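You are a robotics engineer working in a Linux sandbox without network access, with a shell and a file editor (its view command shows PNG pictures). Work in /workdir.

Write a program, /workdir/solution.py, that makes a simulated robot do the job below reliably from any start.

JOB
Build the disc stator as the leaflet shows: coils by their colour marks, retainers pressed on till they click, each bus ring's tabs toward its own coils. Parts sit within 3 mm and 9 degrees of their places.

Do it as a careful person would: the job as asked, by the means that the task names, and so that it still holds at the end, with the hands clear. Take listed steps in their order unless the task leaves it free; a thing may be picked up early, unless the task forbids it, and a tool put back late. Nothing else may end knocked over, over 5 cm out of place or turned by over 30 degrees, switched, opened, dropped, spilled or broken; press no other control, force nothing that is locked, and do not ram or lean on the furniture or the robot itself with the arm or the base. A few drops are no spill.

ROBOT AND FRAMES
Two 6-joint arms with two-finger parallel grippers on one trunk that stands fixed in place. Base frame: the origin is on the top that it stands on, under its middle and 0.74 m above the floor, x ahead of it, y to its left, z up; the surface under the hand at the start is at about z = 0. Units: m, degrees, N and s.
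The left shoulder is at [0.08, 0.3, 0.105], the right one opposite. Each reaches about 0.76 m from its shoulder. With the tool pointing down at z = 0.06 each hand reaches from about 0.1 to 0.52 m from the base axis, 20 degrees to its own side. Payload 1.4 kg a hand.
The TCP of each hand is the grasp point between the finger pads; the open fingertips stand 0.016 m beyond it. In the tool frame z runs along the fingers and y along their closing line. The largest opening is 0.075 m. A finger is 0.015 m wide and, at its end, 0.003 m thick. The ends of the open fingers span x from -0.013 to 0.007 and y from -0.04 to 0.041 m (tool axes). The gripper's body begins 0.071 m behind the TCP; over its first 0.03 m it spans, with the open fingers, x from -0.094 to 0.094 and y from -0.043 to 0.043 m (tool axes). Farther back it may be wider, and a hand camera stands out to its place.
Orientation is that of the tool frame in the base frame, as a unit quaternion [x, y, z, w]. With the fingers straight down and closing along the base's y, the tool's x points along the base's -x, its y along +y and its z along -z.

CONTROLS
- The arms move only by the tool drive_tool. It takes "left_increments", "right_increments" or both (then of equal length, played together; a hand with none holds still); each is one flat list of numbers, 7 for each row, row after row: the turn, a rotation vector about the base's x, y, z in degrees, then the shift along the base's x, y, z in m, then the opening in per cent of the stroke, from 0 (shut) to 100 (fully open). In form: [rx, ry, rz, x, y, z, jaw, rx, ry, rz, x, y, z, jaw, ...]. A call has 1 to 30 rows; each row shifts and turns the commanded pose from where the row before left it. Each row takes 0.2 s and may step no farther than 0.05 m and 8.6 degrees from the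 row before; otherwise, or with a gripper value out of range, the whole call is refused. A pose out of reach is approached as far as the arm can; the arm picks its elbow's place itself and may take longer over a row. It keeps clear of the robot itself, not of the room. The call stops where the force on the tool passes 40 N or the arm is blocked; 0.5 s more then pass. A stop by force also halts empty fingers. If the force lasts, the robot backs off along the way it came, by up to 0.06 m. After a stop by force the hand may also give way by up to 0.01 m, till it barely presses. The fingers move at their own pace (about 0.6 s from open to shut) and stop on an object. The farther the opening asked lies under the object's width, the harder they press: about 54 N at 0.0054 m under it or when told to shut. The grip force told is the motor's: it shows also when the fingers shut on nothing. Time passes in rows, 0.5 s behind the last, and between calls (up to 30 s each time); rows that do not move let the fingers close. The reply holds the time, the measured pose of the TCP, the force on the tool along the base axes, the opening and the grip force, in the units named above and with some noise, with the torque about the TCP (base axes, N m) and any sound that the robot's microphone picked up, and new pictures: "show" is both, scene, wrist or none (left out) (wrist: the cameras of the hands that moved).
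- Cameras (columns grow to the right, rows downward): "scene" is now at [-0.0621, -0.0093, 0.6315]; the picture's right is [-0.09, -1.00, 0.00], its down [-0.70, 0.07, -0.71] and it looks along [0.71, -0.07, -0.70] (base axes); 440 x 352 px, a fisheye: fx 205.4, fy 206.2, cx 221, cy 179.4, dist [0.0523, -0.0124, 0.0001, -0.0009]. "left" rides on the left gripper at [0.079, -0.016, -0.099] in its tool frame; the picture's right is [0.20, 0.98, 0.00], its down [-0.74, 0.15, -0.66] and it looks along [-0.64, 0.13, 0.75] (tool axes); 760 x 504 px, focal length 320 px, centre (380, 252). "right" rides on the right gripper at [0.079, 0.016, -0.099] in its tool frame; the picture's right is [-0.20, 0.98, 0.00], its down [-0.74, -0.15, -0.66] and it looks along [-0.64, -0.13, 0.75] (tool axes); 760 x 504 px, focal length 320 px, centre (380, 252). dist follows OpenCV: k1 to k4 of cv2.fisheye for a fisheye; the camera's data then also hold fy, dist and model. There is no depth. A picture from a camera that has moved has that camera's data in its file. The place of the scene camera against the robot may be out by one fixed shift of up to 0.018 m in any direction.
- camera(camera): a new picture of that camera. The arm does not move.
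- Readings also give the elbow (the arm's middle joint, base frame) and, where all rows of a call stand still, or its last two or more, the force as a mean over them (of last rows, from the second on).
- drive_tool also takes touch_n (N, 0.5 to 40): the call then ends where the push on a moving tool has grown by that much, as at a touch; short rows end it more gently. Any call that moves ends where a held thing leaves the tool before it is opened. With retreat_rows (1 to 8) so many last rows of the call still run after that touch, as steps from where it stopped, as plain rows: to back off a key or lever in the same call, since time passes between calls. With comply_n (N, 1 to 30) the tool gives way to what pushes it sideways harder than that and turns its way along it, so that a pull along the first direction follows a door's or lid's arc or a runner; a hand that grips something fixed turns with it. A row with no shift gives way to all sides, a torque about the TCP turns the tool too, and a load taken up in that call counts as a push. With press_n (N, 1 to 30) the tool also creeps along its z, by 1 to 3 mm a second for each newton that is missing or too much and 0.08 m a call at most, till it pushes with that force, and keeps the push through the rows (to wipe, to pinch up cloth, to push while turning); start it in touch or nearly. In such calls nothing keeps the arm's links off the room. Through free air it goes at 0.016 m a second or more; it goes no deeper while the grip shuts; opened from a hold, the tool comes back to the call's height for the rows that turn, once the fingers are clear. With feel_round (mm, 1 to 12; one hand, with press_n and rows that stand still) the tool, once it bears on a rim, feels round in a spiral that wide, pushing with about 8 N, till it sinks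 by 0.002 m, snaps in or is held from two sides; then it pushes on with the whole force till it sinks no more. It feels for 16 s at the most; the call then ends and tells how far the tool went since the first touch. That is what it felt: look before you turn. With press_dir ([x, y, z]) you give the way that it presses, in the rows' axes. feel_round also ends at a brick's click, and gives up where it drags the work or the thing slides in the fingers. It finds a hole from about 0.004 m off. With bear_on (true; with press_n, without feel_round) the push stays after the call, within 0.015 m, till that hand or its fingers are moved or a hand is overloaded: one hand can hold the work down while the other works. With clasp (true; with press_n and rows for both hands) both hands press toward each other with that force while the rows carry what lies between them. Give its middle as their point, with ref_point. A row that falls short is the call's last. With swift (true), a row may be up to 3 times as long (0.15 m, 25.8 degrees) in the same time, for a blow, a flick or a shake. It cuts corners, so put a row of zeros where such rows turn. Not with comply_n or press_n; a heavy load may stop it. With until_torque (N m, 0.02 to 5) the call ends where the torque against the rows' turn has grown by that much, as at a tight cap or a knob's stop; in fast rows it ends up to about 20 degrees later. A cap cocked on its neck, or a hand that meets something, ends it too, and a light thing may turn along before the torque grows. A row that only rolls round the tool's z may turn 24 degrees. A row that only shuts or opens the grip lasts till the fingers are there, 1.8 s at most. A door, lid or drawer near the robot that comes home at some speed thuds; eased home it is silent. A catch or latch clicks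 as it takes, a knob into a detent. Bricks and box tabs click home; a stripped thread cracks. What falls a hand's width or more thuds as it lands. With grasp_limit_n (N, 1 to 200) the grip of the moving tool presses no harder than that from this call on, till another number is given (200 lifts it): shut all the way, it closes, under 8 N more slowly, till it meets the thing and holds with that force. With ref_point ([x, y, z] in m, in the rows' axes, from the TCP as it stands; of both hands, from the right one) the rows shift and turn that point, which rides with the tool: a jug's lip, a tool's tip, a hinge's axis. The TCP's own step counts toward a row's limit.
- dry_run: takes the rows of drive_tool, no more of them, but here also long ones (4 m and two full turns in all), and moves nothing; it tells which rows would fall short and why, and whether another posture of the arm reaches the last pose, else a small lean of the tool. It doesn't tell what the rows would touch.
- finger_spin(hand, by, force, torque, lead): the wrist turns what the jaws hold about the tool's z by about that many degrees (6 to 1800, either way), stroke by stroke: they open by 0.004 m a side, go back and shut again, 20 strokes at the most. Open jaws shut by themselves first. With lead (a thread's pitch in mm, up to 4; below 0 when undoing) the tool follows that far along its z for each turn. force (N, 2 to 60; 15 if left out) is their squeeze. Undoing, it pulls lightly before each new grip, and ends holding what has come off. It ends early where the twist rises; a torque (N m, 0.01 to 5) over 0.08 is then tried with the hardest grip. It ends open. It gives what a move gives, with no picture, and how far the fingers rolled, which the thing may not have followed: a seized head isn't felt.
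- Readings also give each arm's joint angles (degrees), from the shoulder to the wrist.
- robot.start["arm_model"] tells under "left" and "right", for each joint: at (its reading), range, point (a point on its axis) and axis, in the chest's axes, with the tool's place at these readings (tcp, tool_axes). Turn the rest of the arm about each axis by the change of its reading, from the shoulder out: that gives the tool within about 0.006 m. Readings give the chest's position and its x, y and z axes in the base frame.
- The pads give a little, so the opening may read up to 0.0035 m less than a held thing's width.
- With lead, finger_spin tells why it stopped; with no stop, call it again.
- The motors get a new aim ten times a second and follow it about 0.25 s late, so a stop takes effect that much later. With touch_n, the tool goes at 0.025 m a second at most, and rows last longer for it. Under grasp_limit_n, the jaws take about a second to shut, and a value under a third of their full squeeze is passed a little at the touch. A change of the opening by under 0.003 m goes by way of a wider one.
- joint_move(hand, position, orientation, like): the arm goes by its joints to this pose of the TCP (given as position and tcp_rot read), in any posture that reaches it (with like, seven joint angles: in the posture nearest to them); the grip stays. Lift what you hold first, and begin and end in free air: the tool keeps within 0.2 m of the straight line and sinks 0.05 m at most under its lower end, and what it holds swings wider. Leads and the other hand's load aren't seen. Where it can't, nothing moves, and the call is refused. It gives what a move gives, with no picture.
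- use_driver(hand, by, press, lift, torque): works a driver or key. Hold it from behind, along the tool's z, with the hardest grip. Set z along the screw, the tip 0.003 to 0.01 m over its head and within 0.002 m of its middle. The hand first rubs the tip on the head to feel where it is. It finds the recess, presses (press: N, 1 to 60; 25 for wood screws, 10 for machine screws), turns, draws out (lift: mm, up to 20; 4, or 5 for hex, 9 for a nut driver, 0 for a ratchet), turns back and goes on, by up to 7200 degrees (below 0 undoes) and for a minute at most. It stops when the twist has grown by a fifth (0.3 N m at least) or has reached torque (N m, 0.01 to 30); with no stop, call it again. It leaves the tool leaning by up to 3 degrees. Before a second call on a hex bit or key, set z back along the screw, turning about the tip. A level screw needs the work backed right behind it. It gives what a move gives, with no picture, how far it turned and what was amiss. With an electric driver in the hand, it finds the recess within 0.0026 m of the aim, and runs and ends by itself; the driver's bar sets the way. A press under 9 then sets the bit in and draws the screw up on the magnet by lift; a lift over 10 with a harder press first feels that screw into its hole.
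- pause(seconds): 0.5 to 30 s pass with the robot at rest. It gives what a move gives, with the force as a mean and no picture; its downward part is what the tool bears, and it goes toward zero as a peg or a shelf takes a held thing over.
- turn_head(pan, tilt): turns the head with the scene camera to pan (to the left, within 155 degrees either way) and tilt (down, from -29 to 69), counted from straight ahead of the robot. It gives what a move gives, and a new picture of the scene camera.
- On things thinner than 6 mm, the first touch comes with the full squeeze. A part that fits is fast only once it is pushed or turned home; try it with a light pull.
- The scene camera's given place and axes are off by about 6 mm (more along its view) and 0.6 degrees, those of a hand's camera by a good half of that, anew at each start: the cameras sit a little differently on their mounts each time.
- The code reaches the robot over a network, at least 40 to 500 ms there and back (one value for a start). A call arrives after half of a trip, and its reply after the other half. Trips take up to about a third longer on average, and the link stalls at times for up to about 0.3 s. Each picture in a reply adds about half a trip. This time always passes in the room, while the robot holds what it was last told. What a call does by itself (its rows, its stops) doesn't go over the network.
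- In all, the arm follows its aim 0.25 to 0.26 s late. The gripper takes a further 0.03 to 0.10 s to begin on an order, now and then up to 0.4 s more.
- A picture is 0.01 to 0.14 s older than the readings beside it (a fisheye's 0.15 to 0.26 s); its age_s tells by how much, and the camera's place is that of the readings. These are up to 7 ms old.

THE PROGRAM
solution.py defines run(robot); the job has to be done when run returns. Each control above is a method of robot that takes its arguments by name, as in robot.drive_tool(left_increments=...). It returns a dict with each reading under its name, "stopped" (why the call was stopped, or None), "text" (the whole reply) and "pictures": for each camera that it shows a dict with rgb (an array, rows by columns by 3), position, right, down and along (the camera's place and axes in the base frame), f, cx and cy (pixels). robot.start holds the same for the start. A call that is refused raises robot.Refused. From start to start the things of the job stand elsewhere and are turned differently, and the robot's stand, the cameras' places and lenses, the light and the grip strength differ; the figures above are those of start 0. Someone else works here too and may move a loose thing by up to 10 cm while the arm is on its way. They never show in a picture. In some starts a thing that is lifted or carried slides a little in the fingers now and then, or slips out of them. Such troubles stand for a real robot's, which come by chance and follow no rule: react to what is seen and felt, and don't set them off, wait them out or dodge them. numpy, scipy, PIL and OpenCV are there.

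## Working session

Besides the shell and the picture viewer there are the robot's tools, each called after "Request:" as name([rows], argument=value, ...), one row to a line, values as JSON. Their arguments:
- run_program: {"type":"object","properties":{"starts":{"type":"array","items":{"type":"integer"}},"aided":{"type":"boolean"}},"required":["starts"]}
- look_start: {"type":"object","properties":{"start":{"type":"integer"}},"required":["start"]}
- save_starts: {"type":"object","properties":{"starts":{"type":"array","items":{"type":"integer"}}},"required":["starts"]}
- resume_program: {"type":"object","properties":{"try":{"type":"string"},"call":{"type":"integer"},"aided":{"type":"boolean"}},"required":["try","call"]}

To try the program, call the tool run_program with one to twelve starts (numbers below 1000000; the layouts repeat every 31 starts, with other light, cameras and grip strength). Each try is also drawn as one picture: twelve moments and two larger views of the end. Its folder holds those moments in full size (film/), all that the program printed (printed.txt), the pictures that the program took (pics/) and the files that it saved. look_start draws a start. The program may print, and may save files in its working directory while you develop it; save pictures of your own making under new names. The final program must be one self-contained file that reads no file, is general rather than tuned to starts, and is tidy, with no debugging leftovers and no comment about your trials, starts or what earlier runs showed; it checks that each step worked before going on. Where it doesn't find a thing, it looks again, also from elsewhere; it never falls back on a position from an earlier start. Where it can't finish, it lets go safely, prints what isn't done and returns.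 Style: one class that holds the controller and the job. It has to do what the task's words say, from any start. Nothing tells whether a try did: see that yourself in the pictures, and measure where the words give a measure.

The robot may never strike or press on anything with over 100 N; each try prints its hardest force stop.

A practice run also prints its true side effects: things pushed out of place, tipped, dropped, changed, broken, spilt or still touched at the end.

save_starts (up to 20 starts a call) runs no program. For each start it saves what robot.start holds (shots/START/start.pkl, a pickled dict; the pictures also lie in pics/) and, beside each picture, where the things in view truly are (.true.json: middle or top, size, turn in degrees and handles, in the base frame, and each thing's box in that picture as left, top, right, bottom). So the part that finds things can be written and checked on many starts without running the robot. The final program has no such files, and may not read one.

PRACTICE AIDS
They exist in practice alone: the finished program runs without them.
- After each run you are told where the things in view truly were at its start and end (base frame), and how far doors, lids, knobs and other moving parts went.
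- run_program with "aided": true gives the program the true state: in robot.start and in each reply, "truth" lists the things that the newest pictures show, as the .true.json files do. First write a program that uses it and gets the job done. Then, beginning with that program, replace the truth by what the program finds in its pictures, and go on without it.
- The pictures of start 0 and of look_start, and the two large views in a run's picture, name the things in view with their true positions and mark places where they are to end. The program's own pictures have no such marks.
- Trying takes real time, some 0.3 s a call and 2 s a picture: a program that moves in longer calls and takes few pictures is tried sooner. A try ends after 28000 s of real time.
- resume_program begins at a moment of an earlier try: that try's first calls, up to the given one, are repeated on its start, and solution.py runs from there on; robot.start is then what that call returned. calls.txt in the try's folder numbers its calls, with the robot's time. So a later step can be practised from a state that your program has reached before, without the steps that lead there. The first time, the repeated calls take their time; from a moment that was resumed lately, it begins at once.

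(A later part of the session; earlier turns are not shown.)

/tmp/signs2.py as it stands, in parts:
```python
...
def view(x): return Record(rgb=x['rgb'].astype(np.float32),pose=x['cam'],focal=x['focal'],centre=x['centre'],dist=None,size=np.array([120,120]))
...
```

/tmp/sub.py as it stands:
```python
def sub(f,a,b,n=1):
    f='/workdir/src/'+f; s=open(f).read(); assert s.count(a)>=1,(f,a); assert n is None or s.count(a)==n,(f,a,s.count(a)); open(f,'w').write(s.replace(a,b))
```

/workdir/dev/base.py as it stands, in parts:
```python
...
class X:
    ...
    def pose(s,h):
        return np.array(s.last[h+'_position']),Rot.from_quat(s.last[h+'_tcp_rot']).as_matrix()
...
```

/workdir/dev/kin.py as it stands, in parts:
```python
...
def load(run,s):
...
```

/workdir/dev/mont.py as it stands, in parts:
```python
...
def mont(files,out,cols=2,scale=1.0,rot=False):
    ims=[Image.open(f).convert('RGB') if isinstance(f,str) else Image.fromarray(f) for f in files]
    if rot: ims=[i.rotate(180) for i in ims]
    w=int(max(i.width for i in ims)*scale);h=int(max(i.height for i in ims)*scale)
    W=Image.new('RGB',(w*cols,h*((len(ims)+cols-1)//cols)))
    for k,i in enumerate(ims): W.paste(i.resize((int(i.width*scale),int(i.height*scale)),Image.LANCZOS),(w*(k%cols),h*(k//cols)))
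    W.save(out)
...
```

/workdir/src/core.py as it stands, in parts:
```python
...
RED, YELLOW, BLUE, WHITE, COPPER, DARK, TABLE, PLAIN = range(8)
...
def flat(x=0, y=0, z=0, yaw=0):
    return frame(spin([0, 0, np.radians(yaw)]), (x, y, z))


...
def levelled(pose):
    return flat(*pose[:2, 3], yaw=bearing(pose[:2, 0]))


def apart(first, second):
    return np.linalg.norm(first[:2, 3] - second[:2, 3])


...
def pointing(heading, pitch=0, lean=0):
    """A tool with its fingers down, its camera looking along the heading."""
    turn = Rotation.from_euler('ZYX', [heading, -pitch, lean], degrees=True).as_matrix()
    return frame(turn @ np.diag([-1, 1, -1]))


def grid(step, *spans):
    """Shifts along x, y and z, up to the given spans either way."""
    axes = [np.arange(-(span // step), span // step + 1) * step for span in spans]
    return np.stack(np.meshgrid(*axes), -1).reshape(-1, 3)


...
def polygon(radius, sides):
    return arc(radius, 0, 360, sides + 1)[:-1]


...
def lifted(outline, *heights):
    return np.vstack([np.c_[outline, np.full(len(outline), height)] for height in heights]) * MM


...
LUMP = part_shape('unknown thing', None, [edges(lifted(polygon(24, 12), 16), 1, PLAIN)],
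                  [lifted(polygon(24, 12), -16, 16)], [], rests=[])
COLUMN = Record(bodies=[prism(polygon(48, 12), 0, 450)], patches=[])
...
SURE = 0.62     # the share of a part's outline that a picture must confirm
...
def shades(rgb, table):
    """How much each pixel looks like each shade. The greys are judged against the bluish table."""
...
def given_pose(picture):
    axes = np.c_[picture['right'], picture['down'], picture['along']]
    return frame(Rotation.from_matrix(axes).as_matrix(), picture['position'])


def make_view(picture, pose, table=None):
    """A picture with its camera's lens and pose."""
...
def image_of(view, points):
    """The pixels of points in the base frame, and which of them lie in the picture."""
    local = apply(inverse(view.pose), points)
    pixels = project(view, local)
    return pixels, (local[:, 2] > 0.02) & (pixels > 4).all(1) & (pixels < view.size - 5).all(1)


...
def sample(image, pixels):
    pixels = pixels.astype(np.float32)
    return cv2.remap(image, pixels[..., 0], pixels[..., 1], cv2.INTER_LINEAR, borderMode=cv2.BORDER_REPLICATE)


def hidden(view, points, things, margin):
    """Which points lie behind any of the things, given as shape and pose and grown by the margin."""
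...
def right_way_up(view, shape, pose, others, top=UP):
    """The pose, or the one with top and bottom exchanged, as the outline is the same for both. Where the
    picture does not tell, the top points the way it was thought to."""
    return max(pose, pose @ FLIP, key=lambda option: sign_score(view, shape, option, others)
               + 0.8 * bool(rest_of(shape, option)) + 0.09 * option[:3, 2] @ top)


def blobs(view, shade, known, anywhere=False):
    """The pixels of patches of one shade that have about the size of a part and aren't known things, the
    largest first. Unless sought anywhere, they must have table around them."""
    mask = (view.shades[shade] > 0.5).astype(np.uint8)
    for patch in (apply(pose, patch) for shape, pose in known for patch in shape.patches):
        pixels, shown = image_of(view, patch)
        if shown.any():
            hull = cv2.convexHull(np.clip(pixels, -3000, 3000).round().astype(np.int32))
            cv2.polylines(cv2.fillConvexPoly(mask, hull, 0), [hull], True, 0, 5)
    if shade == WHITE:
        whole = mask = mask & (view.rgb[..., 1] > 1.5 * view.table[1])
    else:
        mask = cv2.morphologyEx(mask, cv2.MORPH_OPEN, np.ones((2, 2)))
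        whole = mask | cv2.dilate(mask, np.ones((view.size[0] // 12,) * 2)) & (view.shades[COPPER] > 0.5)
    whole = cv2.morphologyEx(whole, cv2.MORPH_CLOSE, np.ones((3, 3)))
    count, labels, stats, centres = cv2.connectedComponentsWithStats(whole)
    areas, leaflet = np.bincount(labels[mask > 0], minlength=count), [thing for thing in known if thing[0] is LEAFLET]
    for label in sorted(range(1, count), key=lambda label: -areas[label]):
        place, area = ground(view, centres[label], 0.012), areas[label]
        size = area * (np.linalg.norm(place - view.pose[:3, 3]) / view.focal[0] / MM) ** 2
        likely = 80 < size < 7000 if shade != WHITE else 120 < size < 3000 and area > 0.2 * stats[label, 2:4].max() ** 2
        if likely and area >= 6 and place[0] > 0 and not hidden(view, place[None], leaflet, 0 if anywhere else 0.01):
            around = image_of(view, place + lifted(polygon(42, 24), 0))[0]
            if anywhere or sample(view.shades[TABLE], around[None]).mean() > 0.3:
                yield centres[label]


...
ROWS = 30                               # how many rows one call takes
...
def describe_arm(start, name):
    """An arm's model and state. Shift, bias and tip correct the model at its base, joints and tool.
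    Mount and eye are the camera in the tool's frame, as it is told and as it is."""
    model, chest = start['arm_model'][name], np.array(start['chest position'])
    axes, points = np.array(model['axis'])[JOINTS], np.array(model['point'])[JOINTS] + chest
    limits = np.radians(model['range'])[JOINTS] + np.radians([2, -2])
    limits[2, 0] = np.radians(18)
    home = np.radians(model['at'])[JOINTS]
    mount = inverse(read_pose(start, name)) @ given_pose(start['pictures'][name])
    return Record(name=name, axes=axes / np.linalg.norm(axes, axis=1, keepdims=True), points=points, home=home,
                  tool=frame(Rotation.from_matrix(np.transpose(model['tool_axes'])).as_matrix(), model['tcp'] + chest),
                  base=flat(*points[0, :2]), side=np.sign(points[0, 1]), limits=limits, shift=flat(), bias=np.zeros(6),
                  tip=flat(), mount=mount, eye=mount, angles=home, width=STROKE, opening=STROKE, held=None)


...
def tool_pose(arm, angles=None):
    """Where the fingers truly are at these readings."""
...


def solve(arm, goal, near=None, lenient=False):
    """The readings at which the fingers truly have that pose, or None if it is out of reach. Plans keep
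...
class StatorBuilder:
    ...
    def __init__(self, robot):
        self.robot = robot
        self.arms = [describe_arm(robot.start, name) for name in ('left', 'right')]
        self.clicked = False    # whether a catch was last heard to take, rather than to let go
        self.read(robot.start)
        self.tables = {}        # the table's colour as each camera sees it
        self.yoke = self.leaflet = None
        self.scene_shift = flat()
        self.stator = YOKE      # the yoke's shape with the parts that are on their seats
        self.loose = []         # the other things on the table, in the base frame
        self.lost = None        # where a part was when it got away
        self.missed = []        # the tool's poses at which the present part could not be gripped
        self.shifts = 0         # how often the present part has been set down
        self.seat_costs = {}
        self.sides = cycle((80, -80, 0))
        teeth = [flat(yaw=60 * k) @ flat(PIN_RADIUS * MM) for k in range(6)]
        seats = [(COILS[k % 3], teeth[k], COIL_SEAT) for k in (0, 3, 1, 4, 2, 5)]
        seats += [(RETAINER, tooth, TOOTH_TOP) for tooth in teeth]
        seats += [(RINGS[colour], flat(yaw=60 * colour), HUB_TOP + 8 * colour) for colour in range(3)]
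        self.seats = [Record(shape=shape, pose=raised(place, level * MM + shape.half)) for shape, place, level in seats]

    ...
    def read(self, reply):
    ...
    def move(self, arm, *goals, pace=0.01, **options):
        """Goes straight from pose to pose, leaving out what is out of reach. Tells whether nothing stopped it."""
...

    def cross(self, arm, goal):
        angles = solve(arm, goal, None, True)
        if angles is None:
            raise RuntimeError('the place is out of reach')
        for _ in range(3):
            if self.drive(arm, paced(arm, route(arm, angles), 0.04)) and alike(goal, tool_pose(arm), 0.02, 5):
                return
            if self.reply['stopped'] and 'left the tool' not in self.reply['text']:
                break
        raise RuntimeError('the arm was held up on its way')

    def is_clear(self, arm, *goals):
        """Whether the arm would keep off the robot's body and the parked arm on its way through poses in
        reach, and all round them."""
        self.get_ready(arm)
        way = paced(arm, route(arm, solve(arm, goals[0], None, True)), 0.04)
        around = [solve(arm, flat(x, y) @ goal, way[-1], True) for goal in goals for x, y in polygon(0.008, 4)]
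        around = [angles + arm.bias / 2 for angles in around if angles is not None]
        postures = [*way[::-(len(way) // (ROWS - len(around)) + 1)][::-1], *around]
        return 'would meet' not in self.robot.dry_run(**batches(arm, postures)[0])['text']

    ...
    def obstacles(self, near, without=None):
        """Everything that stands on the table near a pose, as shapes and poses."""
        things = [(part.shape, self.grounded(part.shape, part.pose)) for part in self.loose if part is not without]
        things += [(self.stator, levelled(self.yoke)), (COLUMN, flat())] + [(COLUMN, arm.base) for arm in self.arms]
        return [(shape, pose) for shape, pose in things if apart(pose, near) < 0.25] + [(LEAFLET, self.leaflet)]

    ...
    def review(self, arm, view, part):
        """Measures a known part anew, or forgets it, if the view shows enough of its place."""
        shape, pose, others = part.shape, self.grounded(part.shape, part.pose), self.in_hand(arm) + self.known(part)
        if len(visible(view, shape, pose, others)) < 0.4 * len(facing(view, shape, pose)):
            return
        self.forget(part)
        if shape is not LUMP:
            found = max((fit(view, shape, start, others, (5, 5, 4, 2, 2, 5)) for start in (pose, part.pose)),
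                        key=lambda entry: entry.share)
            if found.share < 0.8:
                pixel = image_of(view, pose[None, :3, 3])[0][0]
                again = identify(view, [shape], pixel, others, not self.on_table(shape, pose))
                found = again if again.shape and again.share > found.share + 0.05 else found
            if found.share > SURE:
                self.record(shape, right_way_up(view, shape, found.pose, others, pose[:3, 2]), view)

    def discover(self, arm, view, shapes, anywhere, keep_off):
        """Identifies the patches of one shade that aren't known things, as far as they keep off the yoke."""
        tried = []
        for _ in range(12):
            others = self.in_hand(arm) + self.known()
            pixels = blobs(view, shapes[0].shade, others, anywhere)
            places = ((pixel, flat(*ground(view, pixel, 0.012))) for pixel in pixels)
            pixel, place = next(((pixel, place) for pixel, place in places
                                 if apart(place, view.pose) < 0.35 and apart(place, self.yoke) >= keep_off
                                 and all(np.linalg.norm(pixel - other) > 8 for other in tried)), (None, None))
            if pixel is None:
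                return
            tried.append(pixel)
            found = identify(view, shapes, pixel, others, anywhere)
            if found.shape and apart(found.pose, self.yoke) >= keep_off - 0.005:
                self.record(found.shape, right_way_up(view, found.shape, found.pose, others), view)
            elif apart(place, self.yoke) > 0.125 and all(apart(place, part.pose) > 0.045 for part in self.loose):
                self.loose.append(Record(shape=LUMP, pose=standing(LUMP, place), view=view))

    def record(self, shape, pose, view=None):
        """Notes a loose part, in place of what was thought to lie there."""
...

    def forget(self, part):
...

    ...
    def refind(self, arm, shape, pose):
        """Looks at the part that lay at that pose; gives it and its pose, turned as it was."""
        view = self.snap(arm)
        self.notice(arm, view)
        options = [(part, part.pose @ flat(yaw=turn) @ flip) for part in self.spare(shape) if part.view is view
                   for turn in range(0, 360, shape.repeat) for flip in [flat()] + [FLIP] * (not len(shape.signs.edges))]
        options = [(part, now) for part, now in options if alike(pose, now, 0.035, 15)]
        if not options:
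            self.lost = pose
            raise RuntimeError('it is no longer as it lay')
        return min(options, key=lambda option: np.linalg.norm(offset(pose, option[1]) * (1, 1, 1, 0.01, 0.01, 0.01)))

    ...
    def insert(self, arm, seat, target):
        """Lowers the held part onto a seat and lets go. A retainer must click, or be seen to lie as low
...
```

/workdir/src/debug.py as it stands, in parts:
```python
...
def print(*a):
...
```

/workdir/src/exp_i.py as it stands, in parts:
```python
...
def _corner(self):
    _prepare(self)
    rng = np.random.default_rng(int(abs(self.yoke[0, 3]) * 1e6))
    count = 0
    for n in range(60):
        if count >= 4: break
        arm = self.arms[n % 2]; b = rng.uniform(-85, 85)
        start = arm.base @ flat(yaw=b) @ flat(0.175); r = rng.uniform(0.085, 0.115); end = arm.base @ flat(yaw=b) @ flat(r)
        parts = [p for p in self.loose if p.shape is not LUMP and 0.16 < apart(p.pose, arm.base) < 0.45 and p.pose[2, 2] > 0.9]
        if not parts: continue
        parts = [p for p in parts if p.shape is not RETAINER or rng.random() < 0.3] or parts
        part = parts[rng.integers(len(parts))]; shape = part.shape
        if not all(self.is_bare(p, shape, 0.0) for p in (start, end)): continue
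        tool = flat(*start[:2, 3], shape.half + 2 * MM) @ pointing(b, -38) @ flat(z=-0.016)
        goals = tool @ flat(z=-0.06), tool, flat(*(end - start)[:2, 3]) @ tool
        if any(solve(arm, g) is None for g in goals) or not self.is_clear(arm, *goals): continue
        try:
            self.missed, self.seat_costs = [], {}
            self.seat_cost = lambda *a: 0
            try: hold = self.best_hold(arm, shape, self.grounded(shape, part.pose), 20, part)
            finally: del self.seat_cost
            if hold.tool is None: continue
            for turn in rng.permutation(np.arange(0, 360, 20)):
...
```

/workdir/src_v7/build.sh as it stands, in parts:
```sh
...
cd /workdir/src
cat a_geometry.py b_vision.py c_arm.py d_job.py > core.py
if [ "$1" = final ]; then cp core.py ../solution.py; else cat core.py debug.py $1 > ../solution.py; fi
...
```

View /workdir/runs/037_start2/film.png

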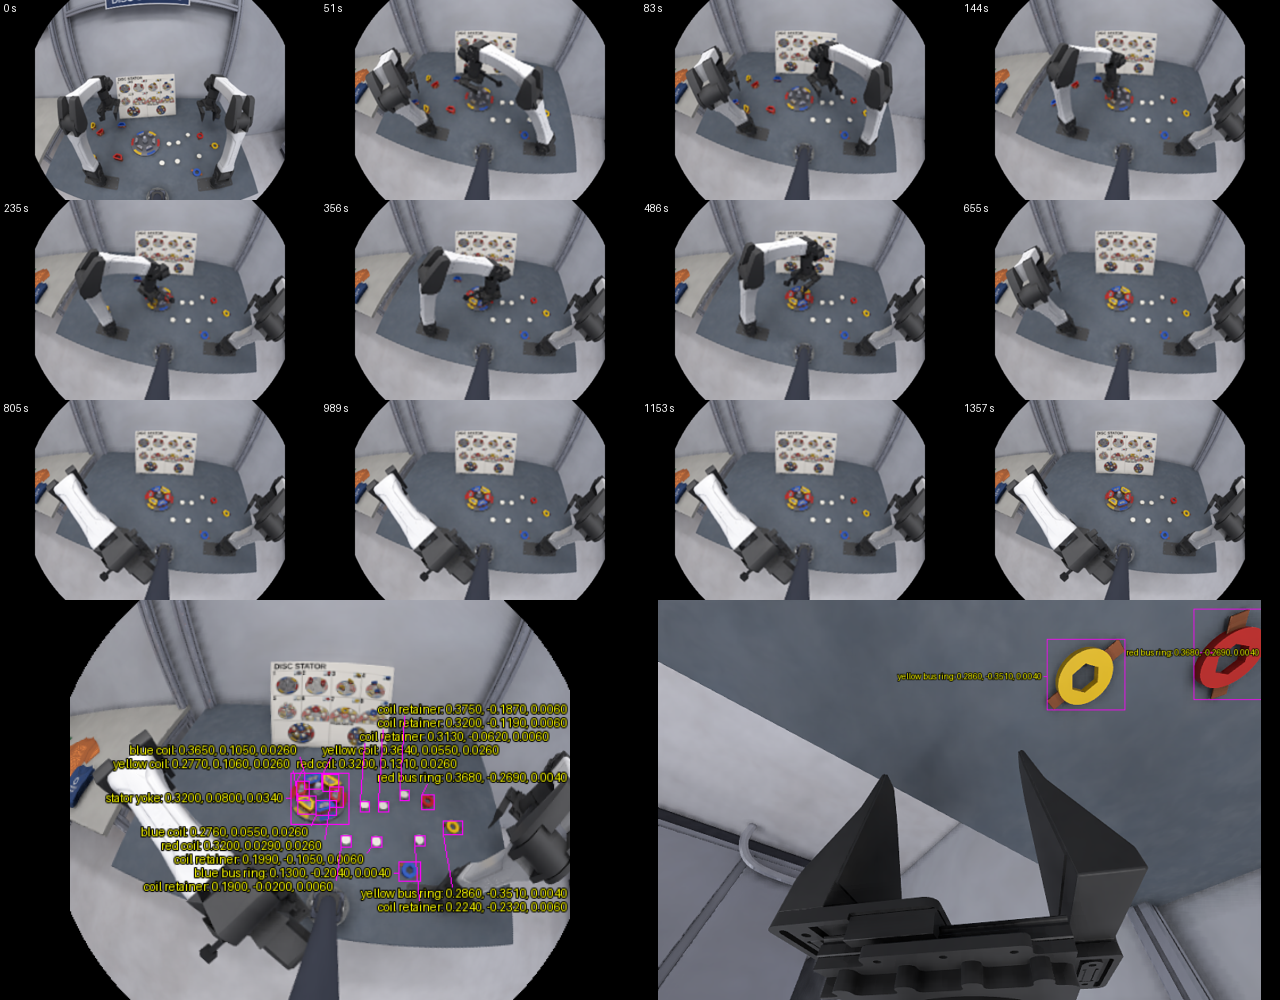

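```bash
cd /workdir; python3 - <<'E'
import sys; sys.path.insert(0,'/workdir/src')
from core import *
import pickle, glob, json, collections
np.set_printoptions(suppress=True,precision=1,linewidth=200)
start = pickle.load(open('/workdir/shots/2/start.pkl', 'rb'))
arm = describe_arm(start,'left')
for r in (0.07,0.1,0.13,0.16,0.19,0.22,0.25,0.3):
    print(r,[p for p in range(-48,1,4) if solve(arm, arm.base@flat(r,z=0.006)@pointing(0,p)@flat(z=-0.016)) is not None][:1],[p for p in range(-48,1,4) if solve(arm, arm.base@flat(r,z=0.006)@pointing(0,p)@flat(z=-0.076)) is not None][:1])
print(collections.Counter(l.split()[8] for l in open('/tmp/res.txt')))
# extreme base angles used in earlier runs
mx=[]
for f in glob.glob('/workdir/runs/03[123]_*/log.pkl'):
    L=pickle.load(open(f,'rb'))
    a=np.array([np.degrees(e['angles'][0])*(1 if e['hand']=='left' else -1) for e in L]); y=np.array([e['tool'][1,3] for e in L])
    mx.append((f.split('/')[3],round(a.max()),round(a.min()),round(y.min(),2),round(y.max(),2)))
print(mx)
print(set(t['name'] for f in glob.glob('/workdir/shots/*/pics/000_scene.true.json') for t in json.load(open(f))['things']))
from PIL import Image
sys.path.insert(0,'/workdir/dev'); from mont import mont
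ims=[]
for s in (0,3,8,13,20,27):
    st=pickle.load(open(f'/workdir/shots/{s}/start.pkl','rb')); p=st['pictures']['scene']; v=make_view(p,given_pose(p)); im=p['rgb'].copy()
    for x,y,_ in grid(0.1,0.4,0.8,0)+(0.3,0,0):
        u,ok=image_of(v,np.array([[x,y,0]]))
        if ok[0]: cv2.circle(im,tuple(u[0].round().astype(int)),1,(0,255,0) if abs(abs(y)-0.6)>0.01 else (255,0,0),-1)
    ims.append(im)
mont(ims,'/workdir/view/a.png',3)
E
```

```text
0.07 [-48] [-48]
0.1 [-48] [-40]
0.13 [-48] [-32]
0.16 [-48] [-28]
0.19 [-44] [-24]
0.22 [-36] [-20]
0.25 [-32] [-20]
0.3 [-24] [-12]
Counter({'None': 49, 'left-20': 46, 'right-30': 33, 'right-20': 27, 'left-0': 23, 'left-30': 21, 'right-0': 14, 'left36': 10, 'right-40': 10, 'left-40': 7})
[('033_start133', 79, -80, np.float64(-0.31), np.float64(0.53)), ('033_start129', 74, -100, np.float64(-0.41), np.float64(0.48)), ('032_start119', 75, -59, np.float64(-0.39), np.float64(0.48)), ('033_start127', 77, -75, np.float64(-0.52), np.float64(0.55)), ('032_start118', 85, -79, np.float64(-0.4), np.float64(0.59)), ('033_start125', 73, -62, np.float64(-0.57), np.float64(0.46)), ('033_start132', 79, -74, np.float64(-0.39), np.float64(0.52)), ('031_start110', 79, -93, np.float64(-0.4), np.float64(0.53)), ('032_start123', 73, -60, np.float64(-0.59), np.float64(0.55)), ('033_start124', 75, -90, np.float64(-0.65), np.float64(0.74)), ('032_start116', 79, -103, np.float64(-0.28), np.float64(0.65)), ('033_start131', 80, -73, np.float64(-0.43), np.float64(0.56)), ('033_start134', 75, -75, np.float64(-0.73), np.float64(0.74)), ('032_start114', 78, -77, np.float64(-0.57), np.float64(0.47)), ('032_start115', 84, -77, np.float64(-0.57), np.float64(0.45)), ('031_start108', 82, -60, np.float64(-0.56), np.float64(0.47)), ('032_start112', 86, -69, np.float64(-0.45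), np.float64(0.46)), ('033_start135', 83, -72, np.float64(-0.37), np.float64(0.56)), ('031_start106', 85, -82, np.float64(-0.41), np.float64(0.67)), ('032_start121', 75, -70, np.float64(-0.58), np.float64(0.52)), ('032_start117', 78, -63, np.float64(-0.38), np.float64(0.59)), ('032_start122', 79, -66, np.float64(-0.57), np.float64(0.52)), ('032_start120', 77, -77, np.float64(-0.57), np.float64(0.5)), ('031_start102', 79, -81, np.float64(-0.56), np.float64(0.52)), ('032_start113', 79, -76, np.float64(-0.31), np.float64(0.59)), ('033_start128', 77, -75, np.float64(-0.57), np.float64(0.57)), ('033_start126', 80, -60, np.float64(-0.57), np.float64(0.49)), ('033_start130', 80, -68, np.float64(-0.55), np.float64(0.55))]
{'coil retainer', 'stator yoke', 'leaflet', 'blue coil', 'yellow bus ring', 'yellow coil', 'red coil', 'red bus ring', 'blue bus ring'}
```

View /workdir/view/a.png

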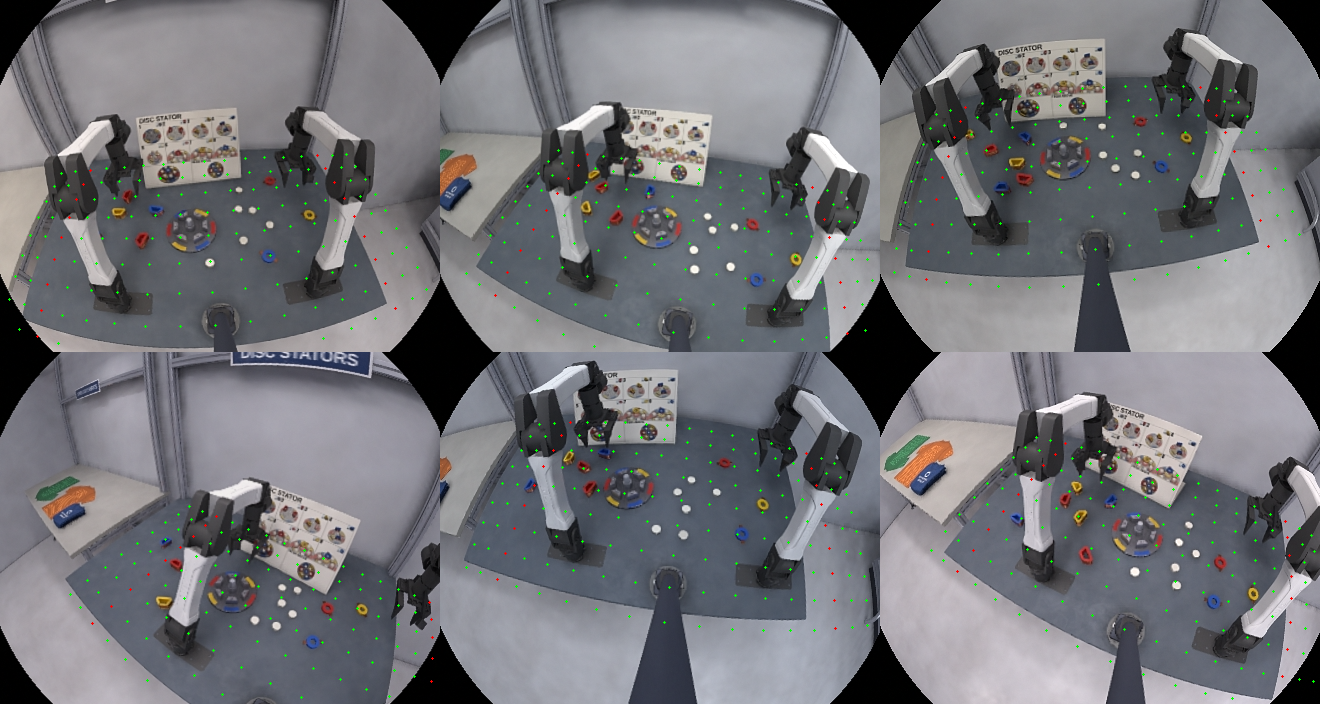

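```bash
cd /workdir; cat > /tmp/e3.py <<'E'
exec(open('/tmp/sub.py').read())
sub('c_arm.py', '''    """An arm's model and state. Shift, bias and tip correct the model at its base, joints and tool.
    Mount and eye are the camera in the tool's frame, as it is told and as it is."""''',
'''    """An arm's model and state. Shift, bias and tip correct the model at its base, joints and tool.
    Mount and eye are the camera in the tool's frame, as it is told and as it is. The limits keep the
    arm in front of the head's mast and its elbow bent."""''')
sub('c_arm.py', '''    limits[2, 0] = np.radians(18)
''', '''    side = np.sign(points[0, 1])
    limits[0], limits[2, 0] = np.sort(side * np.radians([-105, 83])), np.radians(18)
''')
sub('c_arm.py', '''side=np.sign(points[0, 1]), limits=limits, shift=flat(), bias=np.zeros(6),
                  tip=flat(), mount=mount,''', '''side=side, limits=limits, shift=flat(), bias=np.zeros(6), tip=flat(),
                  mount=mount,''')
sub('d_job.py', '''            if self.reply['stopped'] and 'left the tool' not in self.reply['text']:
                break
''', '''            stopped, text = self.reply['stopped'], self.reply['text']
            if "robot's body" in text:
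                self.move(arm, flat(0.04) @ tool_pose(arm))
            if stopped and 'left the tool' not in text:
                break
''')
sub('d_job.py', '''    def cross(self, arm, goal):
''', '''    def cross(self, arm, goal):
        """Goes up, across and down to a pose. A hand that comes too near the robot gets clear to the front."""
''')
sub('d_job.py', '''        around = [angles + arm.bias / 2 for angles in around if angles is not None]
        postures = [*way[::-(len(way) // (ROWS - len(around)) + 1)][::-1], *around]
''', '''        around = [angles for angles in around if angles is not None]
        postures = np.array([*way[::-(len(way) // (ROWS - len(around)) + 1)][::-1], *around]) + arm.bias / 2
''')
sub('d_job.py', '''        self.clicked = False    # whether''', '''        self.body = [(COLUMN, place) for place in (flat(), *(arm.base for arm in self.arms))]
        self.clicked = False    # whether''')
sub('d_job.py', '''        things += [(self.stator, levelled(self.yoke)), (COLUMN, flat())] + [(COLUMN, arm.base) for arm in self.arms]
''', '''        things += [(self.stator, levelled(self.yoke))] + self.body
''')
sub('d_job.py', '''        self.forget(part)
        if shape is not LUMP:
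''', '''        if not hidden(view, pose[None, :3, 3], self.body, 0.035):
            self.forget(part)
        if shape is not LUMP:
''')
sub('d_job.py', '''            if found.share > SURE:
                self.record(shape, right_way_up(view, shape, found.pose, others, pose[:3, 2]), view)
''', '''            if found.share > SURE:
                self.forget(part)
                self.record(shape, right_way_up(view, shape, found.pose, others, pose[:3, 2]), view)
''')
sub('d_job.py', '''        if not options:
            self.lost = pose
''', '''        if not options:
            self.lost = pose
            self.loose = [part for part in self.loose if part.view is view or apart(part.pose, pose) > 0.015]
''')
sub('b_vision.py', '''            around = image_of(view, place + lifted(polygon(42, 24), 0))[0]
            if anywhere or sample(view.shades[TABLE], around[None]).mean() > 0.3:
                yield centres[label]
''', '''            if anywhere or amid_table(view, place):
                yield centres[label]
''')
sub('b_vision.py', '''def blobs(view''', '''def amid_table(view, point):
    around = image_of(view, point + lifted(polygon(42, 24), 0))[0]
    return sample(view.shades[TABLE], around[None]).mean() > 0.3


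def blobs(view''')
sub('d_job.py', '''            elif apart(place, self.yoke) > 0.125 and all(apart(place, part.pose) > 0.045 for part in self.loose):
''', '''            elif (apart(place, self.yoke) > 0.125 and amid_table(view, place[:3, 3])
                  and all(apart(place, part.pose) > 0.045 for part in self.loose)):
''')
sub('exp_i.py', "pointing(b, -38) @ flat(z=-0.016)\n        goals = tool @ flat(z=-0.06), tool,", "pointing(b, -32) @ flat(z=-0.016)\n        goals = flat(*start[:2, 3], 0.05) @ pointing(b, -22) @ flat(z=-0.016), tool,")
sub('exp_i.py', "rng.uniform(-85, 85)", "rng.uniform(-75, 75)")
sub('exp_i.py', "range(60)", "range(150)")
E
python3 /tmp/e3.py; cd src; ./build.sh exp_i.py; awk 'length>120' core.py; cd ..; timeout 400 python3 dev/t_plan.py 1 0 "range(0,31,3)"
```

```text
0 l l(13)>l l -l l l l r r r24 r24 r12 r-15(8) l24  9s worst 1.3
3 l l-15(9) l l12 l -l l r l l l24 r24 r-15(9) l24(9)  10s worst 2.1
6 l l12(16)>l l l-15(17)>l l -r r r l l l r12 r l  8s worst 1.4
9 l l-15(9) l l l l l r r l-15 r12 l-15 r12 r-15(19)>l r12  12s worst 1.9
12 l l(18)>l l l l l l l l l r12 r24(9)[3] r43(30)>l r(12)>l r24  14s worst 2.9
15 l l l l l -r l l r l-15 r24 r12 r[4] r12  9s worst 1.7
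18 l l l l l -l l r r r12 r12 r12 r[3] r12  6s worst 0.9
21 l l l12 -l l l l l r r r24 r12 r-15(8) r12  7s worst 1.3
24 l l -l l l l l l l l-15 r24 r-15(10)[3] l24  9s worst 2.3
27 l l l l l l(12)>l l l l l r12 r24 r12 r(8)[5] r12(8)  12s worst 2.7
30 l l l l l -l l l r r r24 r12 r-15(9) l12  10s worst 2.6
```

Request:
run_program(starts=[0,1,2,3,4,5,6,7], aided=true)

```text
start 0: the program ran to its end; ended at 1459 s after 1027 calls; force stops 0; side effects: none; picture: runs/038_start0/film.png
truly, at the start (base frame, m): red coil middle [0.279, 0.255, 0.016], turned -112.0 degrees; blue coil middle [0.295, 0.453, 0.016], turned -147.0 degrees; blue coil middle [0.404, 0.217, 0.016], turned -14.0 degrees; red coil middle [0.487, 0.355, 0.016], turned -97.0 degrees; yellow coil middle [0.399, 0.371, 0.016], turned -2.0 degrees; red bus ring middle [0.536, -0.26, 0.004], turned 101.0 degrees; yellow bus ring middle [0.337, -0.374, 0.004], turned 71.0 degrees; blue bus ring middle [0.193, -0.174, 0.004], turned -128.0 degrees; coil retainer middle [0.187, 0.02, 0.006], turned 146.0 degrees; coil retainer middle [0.394, -0.1, 0.006], turned -157.0 degrees; coil retainer middle [0.26, -0.099, 0.006], turned 152.0 degrees; coil retainer middle [0.383, -0.152, 0.006], turned -175.0 degrees; coil retainer middle [0.491, -0.116, 0.006], turned -172.0 degrees; coil retainer middle [0.312, -0.204, 0.006], turned -123.0 degrees; stator yoke middle [0.32, 0.08, 0.034], turned -90.0 degrees; leaflet middle [0.648, 0.08, 0.133], turned -86.0 degrees
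truly, at the end (base frame, m): red coil middle [0.321, 0.13, 0.026], turned 90.0 degrees; yellow coil middle [0.276, 0.104, 0.026], turned 150.0 degrees; blue coil middle [0.365, 0.105, 0.026], turned 30.0 degrees; blue coil middle [0.277, 0.054, 0.026], turned -150.0 degrees; red coil middle [0.321, 0.029, 0.026], turned -90.0 degrees; yellow coil middle [0.365, 0.054, 0.026], turned -30.0 degrees; red bus ring middle [0.32, 0.08, 0.041], turned -90.0 degrees; yellow bus ring middle [0.32, 0.08, 0.049], turned -30.0 degrees; blue bus ring middle [0.32, 0.08, 0.057], turned 30.0 degrees; coil retainer middle [0.32, 0.131, 0.04], turned 143.0 degrees; coil retainer middle [0.364, 0.105, 0.04], turned -97.0 degrees; coil retainer middle [0.276, 0.105, 0.04], turned 76.0 degrees; coil retainer middle [0.276, 0.054, 0.04], turned 111.0 degrees; coil retainer middle [0.364, 0.054, 0.04], turned 79.0 degrees; coil retainer middle [0.32, 0.029, 0.04], turned -118.0 degrees; stator yoke middle [0.32, 0.08, 0.034], turned -90.0 degrees
#872 Planning afresh for a retainer: the arm was held up on its way.
#1027 The stator is built.
#1027 cpu 145 real 1556

start 1: the program ran to its end; ended at 1248 s after 834 calls; force stops 0; side effects: none; picture: runs/038_start1/film.png
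truly, at the start (base frame, m): red coil middle [0.224, 0.243, 0.016], turned 8.0 degrees; yellow coil middle [0.302, 0.325, 0.016], turned 178.0 degrees; blue coil middle [0.373, 0.343, 0.016], turned 87.0 degrees; blue coil middle [0.403, 0.248, 0.016], turned -39.0 degrees; red coil middle [0.558, 0.39, 0.016], turned -25.0 degrees; yellow coil middle [0.414, 0.439, 0.016], turned -110.0 degrees; red bus ring middle [0.429, -0.221, 0.004], turned 72.0 degrees; yellow bus ring middle [0.295, -0.336, 0.004], turned 30.0 degrees; blue bus ring middle [0.221, -0.226, 0.004], turned -7.0 degrees; coil retainer middle [0.196, -0.064, 0.006], turned -165.0 degrees; coil retainer middle [0.255, -0.094, 0.006], turned -76.0 degrees; coil retainer middle [0.366, -0.053, 0.006], turned 152.0 degrees; coil retainer middle [0.437, -0.066, 0.006], turned 166.0 degrees; coil retainer middle [0.33, -0.124, 0.006], turned 126.0 degrees; coil retainer middle [0.487, -0.064, 0.006], turned -92.0 degrees; stator yoke middle [0.32, 0.08, 0.034], turned -90.0 degrees
truly, at the end (base frame, m): red coil middle [0.32, 0.131, 0.026], turned 90.0 degrees; yellow coil middle [0.364, 0.054, 0.026], turned -30.0 degrees; blue coil middle [0.365, 0.106, 0.026], turned 30.0 degrees; blue coil middle [0.276, 0.054, 0.026], turned -150.0 degrees; red coil middle [0.321, 0.029, 0.026], turned -90.0 degrees; yellow coil middle [0.276, 0.105, 0.026], turned 150.0 degrees; red bus ring middle [0.32, 0.08, 0.041], turned 90.0 degrees; yellow bus ring middle [0.32, 0.08, 0.049], turned -31.0 degrees; blue bus ring middle [0.32, 0.08, 0.057], turned 30.0 degrees; coil retainer middle [0.364, 0.105, 0.04], turned -144.0 degrees; coil retainer middle [0.32, 0.131, 0.04], turned 164.0 degrees; coil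 retainer middle [0.276, 0.105, 0.04], turned -96.0 degrees; coil retainer middle [0.32, 0.029, 0.04], turned 21.0 degrees; coil retainer middle [0.276, 0.054, 0.04], turned 137.0 degrees; coil retainer middle [0.364, 0.054, 0.04], turned -138.0 degrees; stator yoke middle [0.32, 0.08, 0.034], turned -90.0 degrees
#357 Planning afresh for a blue coil: it is no longer as it lay.
#537 Planning afresh for a retainer: it slipped out of the fingers.
#594 Planning afresh for a retainer: there is no room for the fingers.
#834 The stator is built.
#834 cpu 65 real 1387

start 2: the program ran to its end; ended at 1272 s after 890 calls; force stops 0; side effects: none; picture: runs/038_start2/film.png
truly, at the start (base frame, m): red coil middle [0.209, 0.225, 0.016], turned 170.0 degrees; yellow coil middle [0.176, 0.377, 0.016], turned 111.0 degrees; blue coil middle [0.446, 0.257, 0.016], turned -175.0 degrees; red coil middle [0.37, 0.395, 0.016], turned 55.0 degrees; yellow coil middle [0.42, 0.476, 0.016], turned 112.0 degrees; red bus ring middle [0.368, -0.269, 0.004], turned 150.0 degrees; yellow bus ring middle [0.286, -0.351, 0.004], turned 84.0 degrees; blue bus ring middle [0.13, -0.204, 0.004], turned 60.0 degrees; coil retainer middle [0.199, -0.105, 0.006], turned -12.0 degrees; coil retainer middle [0.19, -0.02, 0.006], turned 30.0 degrees; coil retainer middle [0.313, -0.062, 0.006], turned 171.0 degrees; coil retainer middle [0.224, -0.232, 0.006], turned -108.0 degrees; coil retainer middle [0.32, -0.119, 0.006], turned -33.0 degrees; coil retainer middle [0.375, -0.187, 0.006], turned 155.0 degrees; stator yoke middle [0.32, 0.08, 0.034], turned -90.0 degrees; leaflet middle [0.634, 0.094, 0.133], turned -83.0 degrees
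truly, at the end (base frame, m): red coil middle [0.32, 0.131, 0.026], turned 90.0 degrees; yellow coil middle [0.364, 0.055, 0.026], turned -30.0 degrees; blue coil middle [0.276, 0.054, 0.026], turned -150.0 degrees; blue coil middle [0.364, 0.105, 0.026], turned 30.0 degrees; red coil middle [0.32, 0.029, 0.026], turned -90.0 degrees; yellow coil middle [0.276, 0.106, 0.026], turned 150.0 degrees; red bus ring middle [0.32, 0.08, 0.041], turned -90.0 degrees; yellow bus ring middle [0.32, 0.08, 0.049], turned -30.0 degrees; blue bus ring middle [0.32, 0.08, 0.057], turned -150.0 degrees; coil retainer middle [0.32, 0.131, 0.04], turned -147.0 degrees; coil retainer middle [0.364, 0.105, 0.04], turned -6.0 degrees; coil retainer middle [0.276, 0.105, 0.04], turned 104.0 degrees; coil retainer middle [0.276, 0.054, 0.04], turned -165.0 degrees; coil retainer middle [0.32, 0.029, 0.04], turned -28.0 degrees; coil retainer middle [0.364, 0.054, 0.04], turned -10.0 degrees; stator yoke middle [0.32, 0.08, 0.034], turned -90.0 degrees
#315 Planning afresh for a yellow coil: it slipped out of the fingers.
#369 Planning afresh for a blue coil: the arm was held up on its way.
#840 Planning afresh for a blue bus ring: the fingers do not get around it.
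#890 The stator is built.
#890 cpu 89 real 1399

start 3: the program ran to its end; ended at 1595 s after 837 calls; force stops 0; side effects: none; picture: runs/038_start3/film.png
truly, at the start (base frame, m): red coil middle [0.313, 0.279, 0.016], turned 73.0 degrees; yellow coil middle [0.324, 0.415, 0.016], turned -52.0 degrees; blue coil middle [0.469, 0.191, 0.016], turned 92.0 degrees; red coil middle [0.446, 0.397, 0.016], turned 50.0 degrees; yellow coil middle [0.507, 0.471, 0.016], turned -116.0 degrees; red bus ring middle [0.394, -0.226, 0.004], turned -136.0 degrees; yellow bus ring middle [0.263, -0.39, 0.004], turned -26.0 degrees; blue bus ring middle [0.175, -0.23, 0.004], turned 97.0 degrees; coil retainer middle [0.18, -0.025, 0.006], turned 5.0 degrees; coil retainer middle [0.208, -0.14, 0.006], turned 127.0 degrees; coil retainer middle [0.249, -0.013, 0.006], turned -167.0 degrees; coil retainer middle [0.34, -0.07, 0.006], turned -123.0 degrees; coil retainer middle [0.396, -0.048, 0.006], turned 176.0 degrees; coil retainer middle [0.367, -0.152, 0.006], turned 95.0 degrees; stator yoke middle [0.32, 0.13, 0.034], turned -90.0 degrees; leaflet middle [0.645, 0.195, 0.133], turned -89.0 degrees
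truly, at the end (base frame, m): red coil middle [0.35, 0.064, 0.026], turned -78.0 degrees; yellow coil middle [0.291, 0.129, 0.026], turned 162.0 degrees; blue coil middle [0.302, 0.079, 0.026], turned -138.0 degrees; blue coil middle [0.377, 0.147, 0.026], turned 42.0 degrees; red coil middle [0.329, 0.164, 0.026], turned 102.0 degrees; yellow coil middle [0.388, 0.099, 0.026], turned -18.0 degrees; red bus ring middle [0.339, 0.114, 0.041], turned 102.0 degrees; yellow bus ring middle [0.34, 0.114, 0.049], turned -18.0 degrees; blue bus ring middle [0.34, 0.114, 0.057], turned -138.0 degrees; coil retainer middle [0.329, 0.164, 0.04], turned 27.0 degrees; coil retainer middle [0.377, 0.148, 0.04], turned 81.0 degrees; coil retainer middle [0.291, 0.13, 0.04], turned -97.0 degrees; coil retainer middle [0.301, 0.08, 0.04], turned -158.0 degrees; coil retainer middle [0.35, 0.064, 0.04], turned 36.0 degrees; coil retainer middle [0.388, 0.098, 0.04], turned 165.0 degrees; stator yoke middle [0.339, 0.114, 0.034], turned -78.0 degrees
#230 Planning afresh for a red coil: it is not made out in the fingers.
#837 The stator is built.
#837 cpu 102 real 1536

start 4: the program ran to its end; ended at 1666 s after 1164 calls; force stops 0; side effects: none; picture: runs/038_start4/film.png
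truly, at the start (base frame, m): red coil middle [0.312, 0.271, 0.016], turned -98.0 degrees; yellow coil middle [0.326, 0.358, 0.016], turned 45.0 degrees; blue coil middle [0.183, 0.565, 0.016], turned -128.0 degrees; blue coil middle [0.465, 0.27, 0.016], turned 9.0 degrees; red coil middle [0.445, 0.437, 0.016], turned -65.0 degrees; yellow coil middle [0.526, 0.404, 0.016], turned -103.0 degrees; red bus ring middle [0.356, -0.221, 0.004], turned 133.0 degrees; yellow bus ring middle [0.34, -0.345, 0.004], turned -22.0 degrees; blue bus ring middle [0.24, -0.258, 0.004], turned 145.0 degrees; coil retainer middle [0.151, 0.086, 0.006], turned -115.0 degrees; coil retainer middle [0.168, -0.072, 0.006], turned 144.0 degrees; coil retainer middle [0.402, -0.126, 0.006], turned -139.0 degrees; coil retainer middle [0.349, -0.144, 0.006], turned -175.0 degrees; coil retainer middle [0.469, 0.027, 0.006], turned -106.0 degrees; coil retainer middle [0.491, -0.172, 0.006], turned -170.0 degrees; stator yoke middle [0.32, 0.08, 0.034], turned -90.0 degrees
truly, at the end (base frame, m): red coil middle [0.321, 0.029, 0.026], turned -90.0 degrees; yellow coil middle [0.364, 0.054, 0.026], turned -30.0 degrees; blue coil middle [0.364, 0.105, 0.026], turned 30.0 degrees; blue coil middle [0.277, 0.054, 0.026], turned -150.0 degrees; red coil middle [0.32, 0.131, 0.026], turned 90.0 degrees; yellow coil middle [0.276, 0.105, 0.026], turned 150.0 degrees; red bus ring middle [0.32, 0.08, 0.041], turned 90.0 degrees; yellow bus ring middle [0.32, 0.08, 0.049], turned -30.0 degrees; blue bus ring middle [0.32, 0.08, 0.057], turned -150.0 degrees; coil retainer middle [0.32, 0.131, 0.04], turned -115.0 degrees; coil retainer middle [0.276, 0.105, 0.04], turned 145.0 degrees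; coil retainer middle [0.276, 0.054, 0.04], turned 161.0 degrees; coil retainer middle [0.364, 0.105, 0.04], turned 50.0 degrees; coil retainer middle [0.364, 0.054, 0.04], turned -62.0 degrees; coil retainer middle [0.32, 0.029, 0.04], turned -53.0 degrees; stator yoke middle [0.32, 0.08, 0.034], turned -90.0 degrees
#222 Planning afresh for a red coil: the arm was held up on its way.
#414 Planning afresh for a yellow coil: it does not go onto its seat.
#460 Planning afresh for a yellow coil: the fingers do not get around it.
#481 Planning afresh for a yellow coil: the fingers do not get around it.
#501 Planning afresh for a yellow coil: the fingers do not get around it.
#521 Planning afresh for a yellow coil: the fingers do not get around it.
#542 Planning afresh for a yellow coil: the fingers do not get around it.
#562 Planning afresh for a yellow coil: the fingers do not get around it.
#581 Planning afresh for a yellow coil: the fingers do not get around it.
#602 Planning afresh for a yellow coil: the fingers do not get around it.
#672 Planning afresh for a yellow coil: the fingers do not get around it.
#691 Planning afresh for a yellow coil: the fingers do not get around it.
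#1164 The stator is built.
#1164 cpu 105 real 1644

start 5: the program ran to its end; ended at 1220 s after 999 calls; force stops 0; side effects: none; picture: runs/038_start5/film.png
truly, at the start (base frame, m): red coil middle [0.287, 0.267, 0.016], turned 101.0 degrees; yellow coil middle [0.165, 0.292, 0.016], turned -55.0 degrees; blue coil middle [0.4, 0.26, 0.016], turned 68.0 degrees; red coil middle [0.483, 0.348, 0.016], turned -85.0 degrees; yellow coil middle [0.42, 0.479, 0.016], turned 3.0 degrees; red bus ring middle [0.418, -0.234, 0.004], turned -8.0 degrees; yellow bus ring middle [0.374, -0.352, 0.004], turned 46.0 degrees; blue bus ring middle [0.197, -0.261, 0.004], turned -12.0 degrees; coil retainer middle [0.222, -0.133, 0.006], turned -179.0 degrees; coil retainer middle [0.164, -0.069, 0.006], turned -150.0 degrees; coil retainer middle [0.372, -0.077, 0.006], turned -155.0 degrees; coil retainer middle [0.327, -0.225, 0.006], turned -116.0 degrees; coil retainer middle [0.446, 0.044, 0.006], turned -85.0 degrees; coil retainer middle [0.502, -0.108, 0.006], turned -122.0 degrees; stator yoke middle [0.32, 0.08, 0.034], turned -90.0 degrees; leaflet middle [0.642, 0.182, 0.133], turned -94.0 degrees
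truly, at the end (base frame, m): red coil middle [0.321, 0.131, 0.026], turned 90.0 degrees; yellow coil middle [0.276, 0.106, 0.026], turned 151.0 degrees; blue coil middle [0.276, 0.054, 0.026], turned -150.0 degrees; blue coil middle [0.364, 0.106, 0.026], turned 30.0 degrees; red coil middle [0.321, 0.029, 0.026], turned -90.0 degrees; yellow coil middle [0.364, 0.055, 0.026], turned -30.0 degrees; red bus ring middle [0.32, 0.08, 0.041], turned 90.0 degrees; blue bus ring middle [0.32, 0.08, 0.057], turned 31.0 degrees; coil retainer middle [0.364, 0.106, 0.04], turned -160.0 degrees; coil retainer middle [0.32, 0.131, 0.04], turned 168.0 degrees; coil retainer middle [0.32, 0.029, 0.04], turned -171.0 degrees; coil retainer middle [0.364, 0.055, 0.04], turned -163.0 degrees; coil retainer middle [0.276, 0.106, 0.04], turned -177.0 degrees; coil retainer middle [0.276, 0.055, 0.04], turned -85.0 degrees; stator yoke middle [0.32, 0.08, 0.034], turned -90.0 degrees
#215 Planning afresh for a red coil: the arm was held up on its way.
#404 Planning afresh for a blue coil: the arm was held up on its way.
#426 Planning afresh for a blue coil: it slipped out of the fingers.
#616 Planning afresh for a retainer: the arm was held up on its way.
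#643 Planning afresh for a retainer: it has shifted in the fingers.
#646 Planning afresh for a retainer: it has shifted in the fingers.
#725 Planning afresh for a retainer: it slipped out of the fingers.
#951 Planning afresh for a yellow bus ring: it is no longer as it lay.
#999 The stator is built.
#999 cpu 110 real 1415

start 6: the program ran to its end; ended at 1124 s after 747 calls; force stops 0; side effects: none; picture: runs/038_start6/film.png
truly, at the start (base frame, m): red coil middle [0.289, 0.229, 0.016], turned -42.0 degrees; yellow coil middle [0.194, 0.348, 0.016], turned 104.0 degrees; blue coil middle [0.347, 0.316, 0.016], turned -142.0 degrees; red coil middle [0.529, 0.35, 0.016], turned 92.0 degrees; yellow coil middle [0.366, 0.42, 0.016], turned -141.0 degrees; red bus ring middle [0.319, -0.209, 0.004], turned -126.0 degrees; yellow bus ring middle [0.251, -0.352, 0.004], turned 6.0 degrees; blue bus ring middle [0.096, -0.084, 0.004], turned -155.0 degrees; coil retainer middle [0.134, 0.004, 0.006], turned -104.0 degrees; coil retainer middle [0.171, -0.101, 0.006], turned -173.0 degrees; coil retainer middle [0.244, -0.047, 0.006], turned -72.0 degrees; coil retainer middle [0.306, -0.135, 0.006], turned -62.0 degrees; coil retainer middle [0.398, 0.031, 0.006], turned -67.0 degrees; coil retainer middle [0.306, -0.058, 0.006], turned 57.0 degrees; stator yoke middle [0.27, 0.08, 0.034], turned -90.0 degrees; leaflet middle [0.592, 0.008, 0.133], turned -93.0 degrees
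truly, at the end (base frame, m): red coil middle [0.271, 0.131, 0.026], turned 90.0 degrees; yellow coil middle [0.226, 0.106, 0.026], turned 151.0 degrees; blue coil middle [0.314, 0.106, 0.026], turned 30.0 degrees; blue coil middle [0.226, 0.054, 0.026], turned -150.0 degrees; red coil middle [0.27, 0.029, 0.026], turned -90.0 degrees; yellow coil middle [0.314, 0.054, 0.026], turned -30.0 degrees; red bus ring middle [0.27, 0.08, 0.041], turned -90.0 degrees; yellow bus ring middle [0.27, 0.08, 0.049], turned -30.0 degrees; blue bus ring middle [0.27, 0.08, 0.057], turned 30.0 degrees; coil retainer middle [0.314, 0.106, 0.04], turned -3.0 degrees; coil retainer middle [0.27, 0.029, 0.04], turned -121.0 degrees; coil retainer middle [0.226, 0.055, 0.04], turned -120.0 degrees; coil retainer middle [0.226, 0.106, 0.04], turned -176.0 degrees; coil retainer middle [0.27, 0.131, 0.04], turned 173.0 degrees; coil retainer middle [0.314, 0.055, 0.04], turned 87.0 degrees; stator yoke middle [0.27, 0.08, 0.034], turned -90.0 degrees
#258 Planning afresh for a yellow coil: the arm was held up on its way.
#311 Planning afresh for a yellow coil: the arm was held up on its way.
#747 The stator is built.
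#747 cpu 73 real 1282

start 7: the program ran to its end; ended at 1950 s after 1239 calls; force stops 1, the hardest at 43 N; side effects: coil retainer on the floor; picture: runs/038_start7/film.png
truly, at the start (base frame, m): red coil middle [0.362, 0.365, 0.016], turned 157.0 degrees; yellow coil middle [0.197, 0.341, 0.016], turned -24.0 degrees; blue coil middle [0.229, 0.555, 0.016], turned -32.0 degrees; blue coil middle [0.455, 0.373, 0.016], turned -41.0 degrees; yellow coil middle [0.312, 0.448, 0.016], turned -98.0 degrees; red bus ring middle [0.401, -0.163, 0.004], turned -64.0 degrees; yellow bus ring middle [0.457, -0.3, 0.004], turned -162.0 degrees; blue bus ring middle [0.111, -0.173, 0.004], turned -58.0 degrees; coil retainer middle [0.22, 0.033, 0.006], turned 116.0 degrees; coil retainer middle [0.166, -0.088, 0.006], turned -97.0 degrees; coil retainer middle [0.441, 0.061, 0.006], turned 175.0 degrees; coil retainer middle [0.296, -0.013, 0.006], turned 147.0 degrees; coil retainer middle [0.348, 0.034, 0.006], turned -169.0 degrees; coil retainer middle [0.387, -0.079, 0.006], turned -122.0 degrees; stator yoke middle [0.32, 0.18, 0.034], turned -90.0 degrees; leaflet middle [0.641, 0.168, 0.133], turned -90.0 degrees
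truly, at the end (base frame, m): red coil middle [0.319, 0.231, 0.026], turned 90.0 degrees; yellow coil middle [0.276, 0.205, 0.026], turned 150.0 degrees; blue coil middle [0.276, 0.154, 0.026], turned -150.0 degrees; blue coil middle [0.365, 0.205, 0.026], turned 30.0 degrees; red coil middle [0.321, 0.129, 0.026], turned -90.0 degrees; yellow coil middle [0.364, 0.155, 0.026], turned -30.0 degrees; red bus ring middle [0.146, -0.319, 0.004], turned 7.0 degrees; yellow bus ring middle [0.554, -0.322, 0.004], turned -160.0 degrees; blue bus ring middle [0.111, -0.173, 0.004], turned -58.0 degrees; coil retainer middle [0.364, 0.155, 0.04], turned -46.0 degrees; coil retainer middle [0.32, 0.129, 0.04], turned 144.0 degrees; coil retainer middle [0.276, 0.206, 0.04], turned 85.0 degrees; coil retainer middle [0.32, 0.231, 0.04], turned 2.0 degrees; coil retainer middle [0.276, 0.155, 0.04], turned -164.0 degrees; stator yoke middle [0.32, 0.18, 0.034], turned -90.0 degrees
#288 Planning afresh for a red coil: it is no longer as it lay.
#324 Planning afresh for a red coil: it is no longer as it lay.
#335 Planning afresh for a red coil: it is no longer as it lay.
#380 Planning afresh for a red coil: it has shifted in the fingers.
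#627 Planning afresh for a retainer: it is no longer as it lay.
#832 Planning afresh for a retainer: it has shifted in the fingers.
#873 Planning afresh for a retainer: it is no longer as it lay.
#944 Planning afresh for a retainer: it is no longer as it lay.
#968 Planning afresh for a retainer: it is no longer as it lay.
#1060 Planning afresh for a retainer: it is no longer as it lay.
#1066 Planning afresh for a retainer: it is no longer as it lay.
#1087 Planning afresh for a retainer: it is no longer as it lay.
#1238 Stopped: no retainer is found.
#1239 Not fitted: retainer, red bus ring, yellow bus ring, blue bus ring.
#1239 cpu 230 real 1875
```

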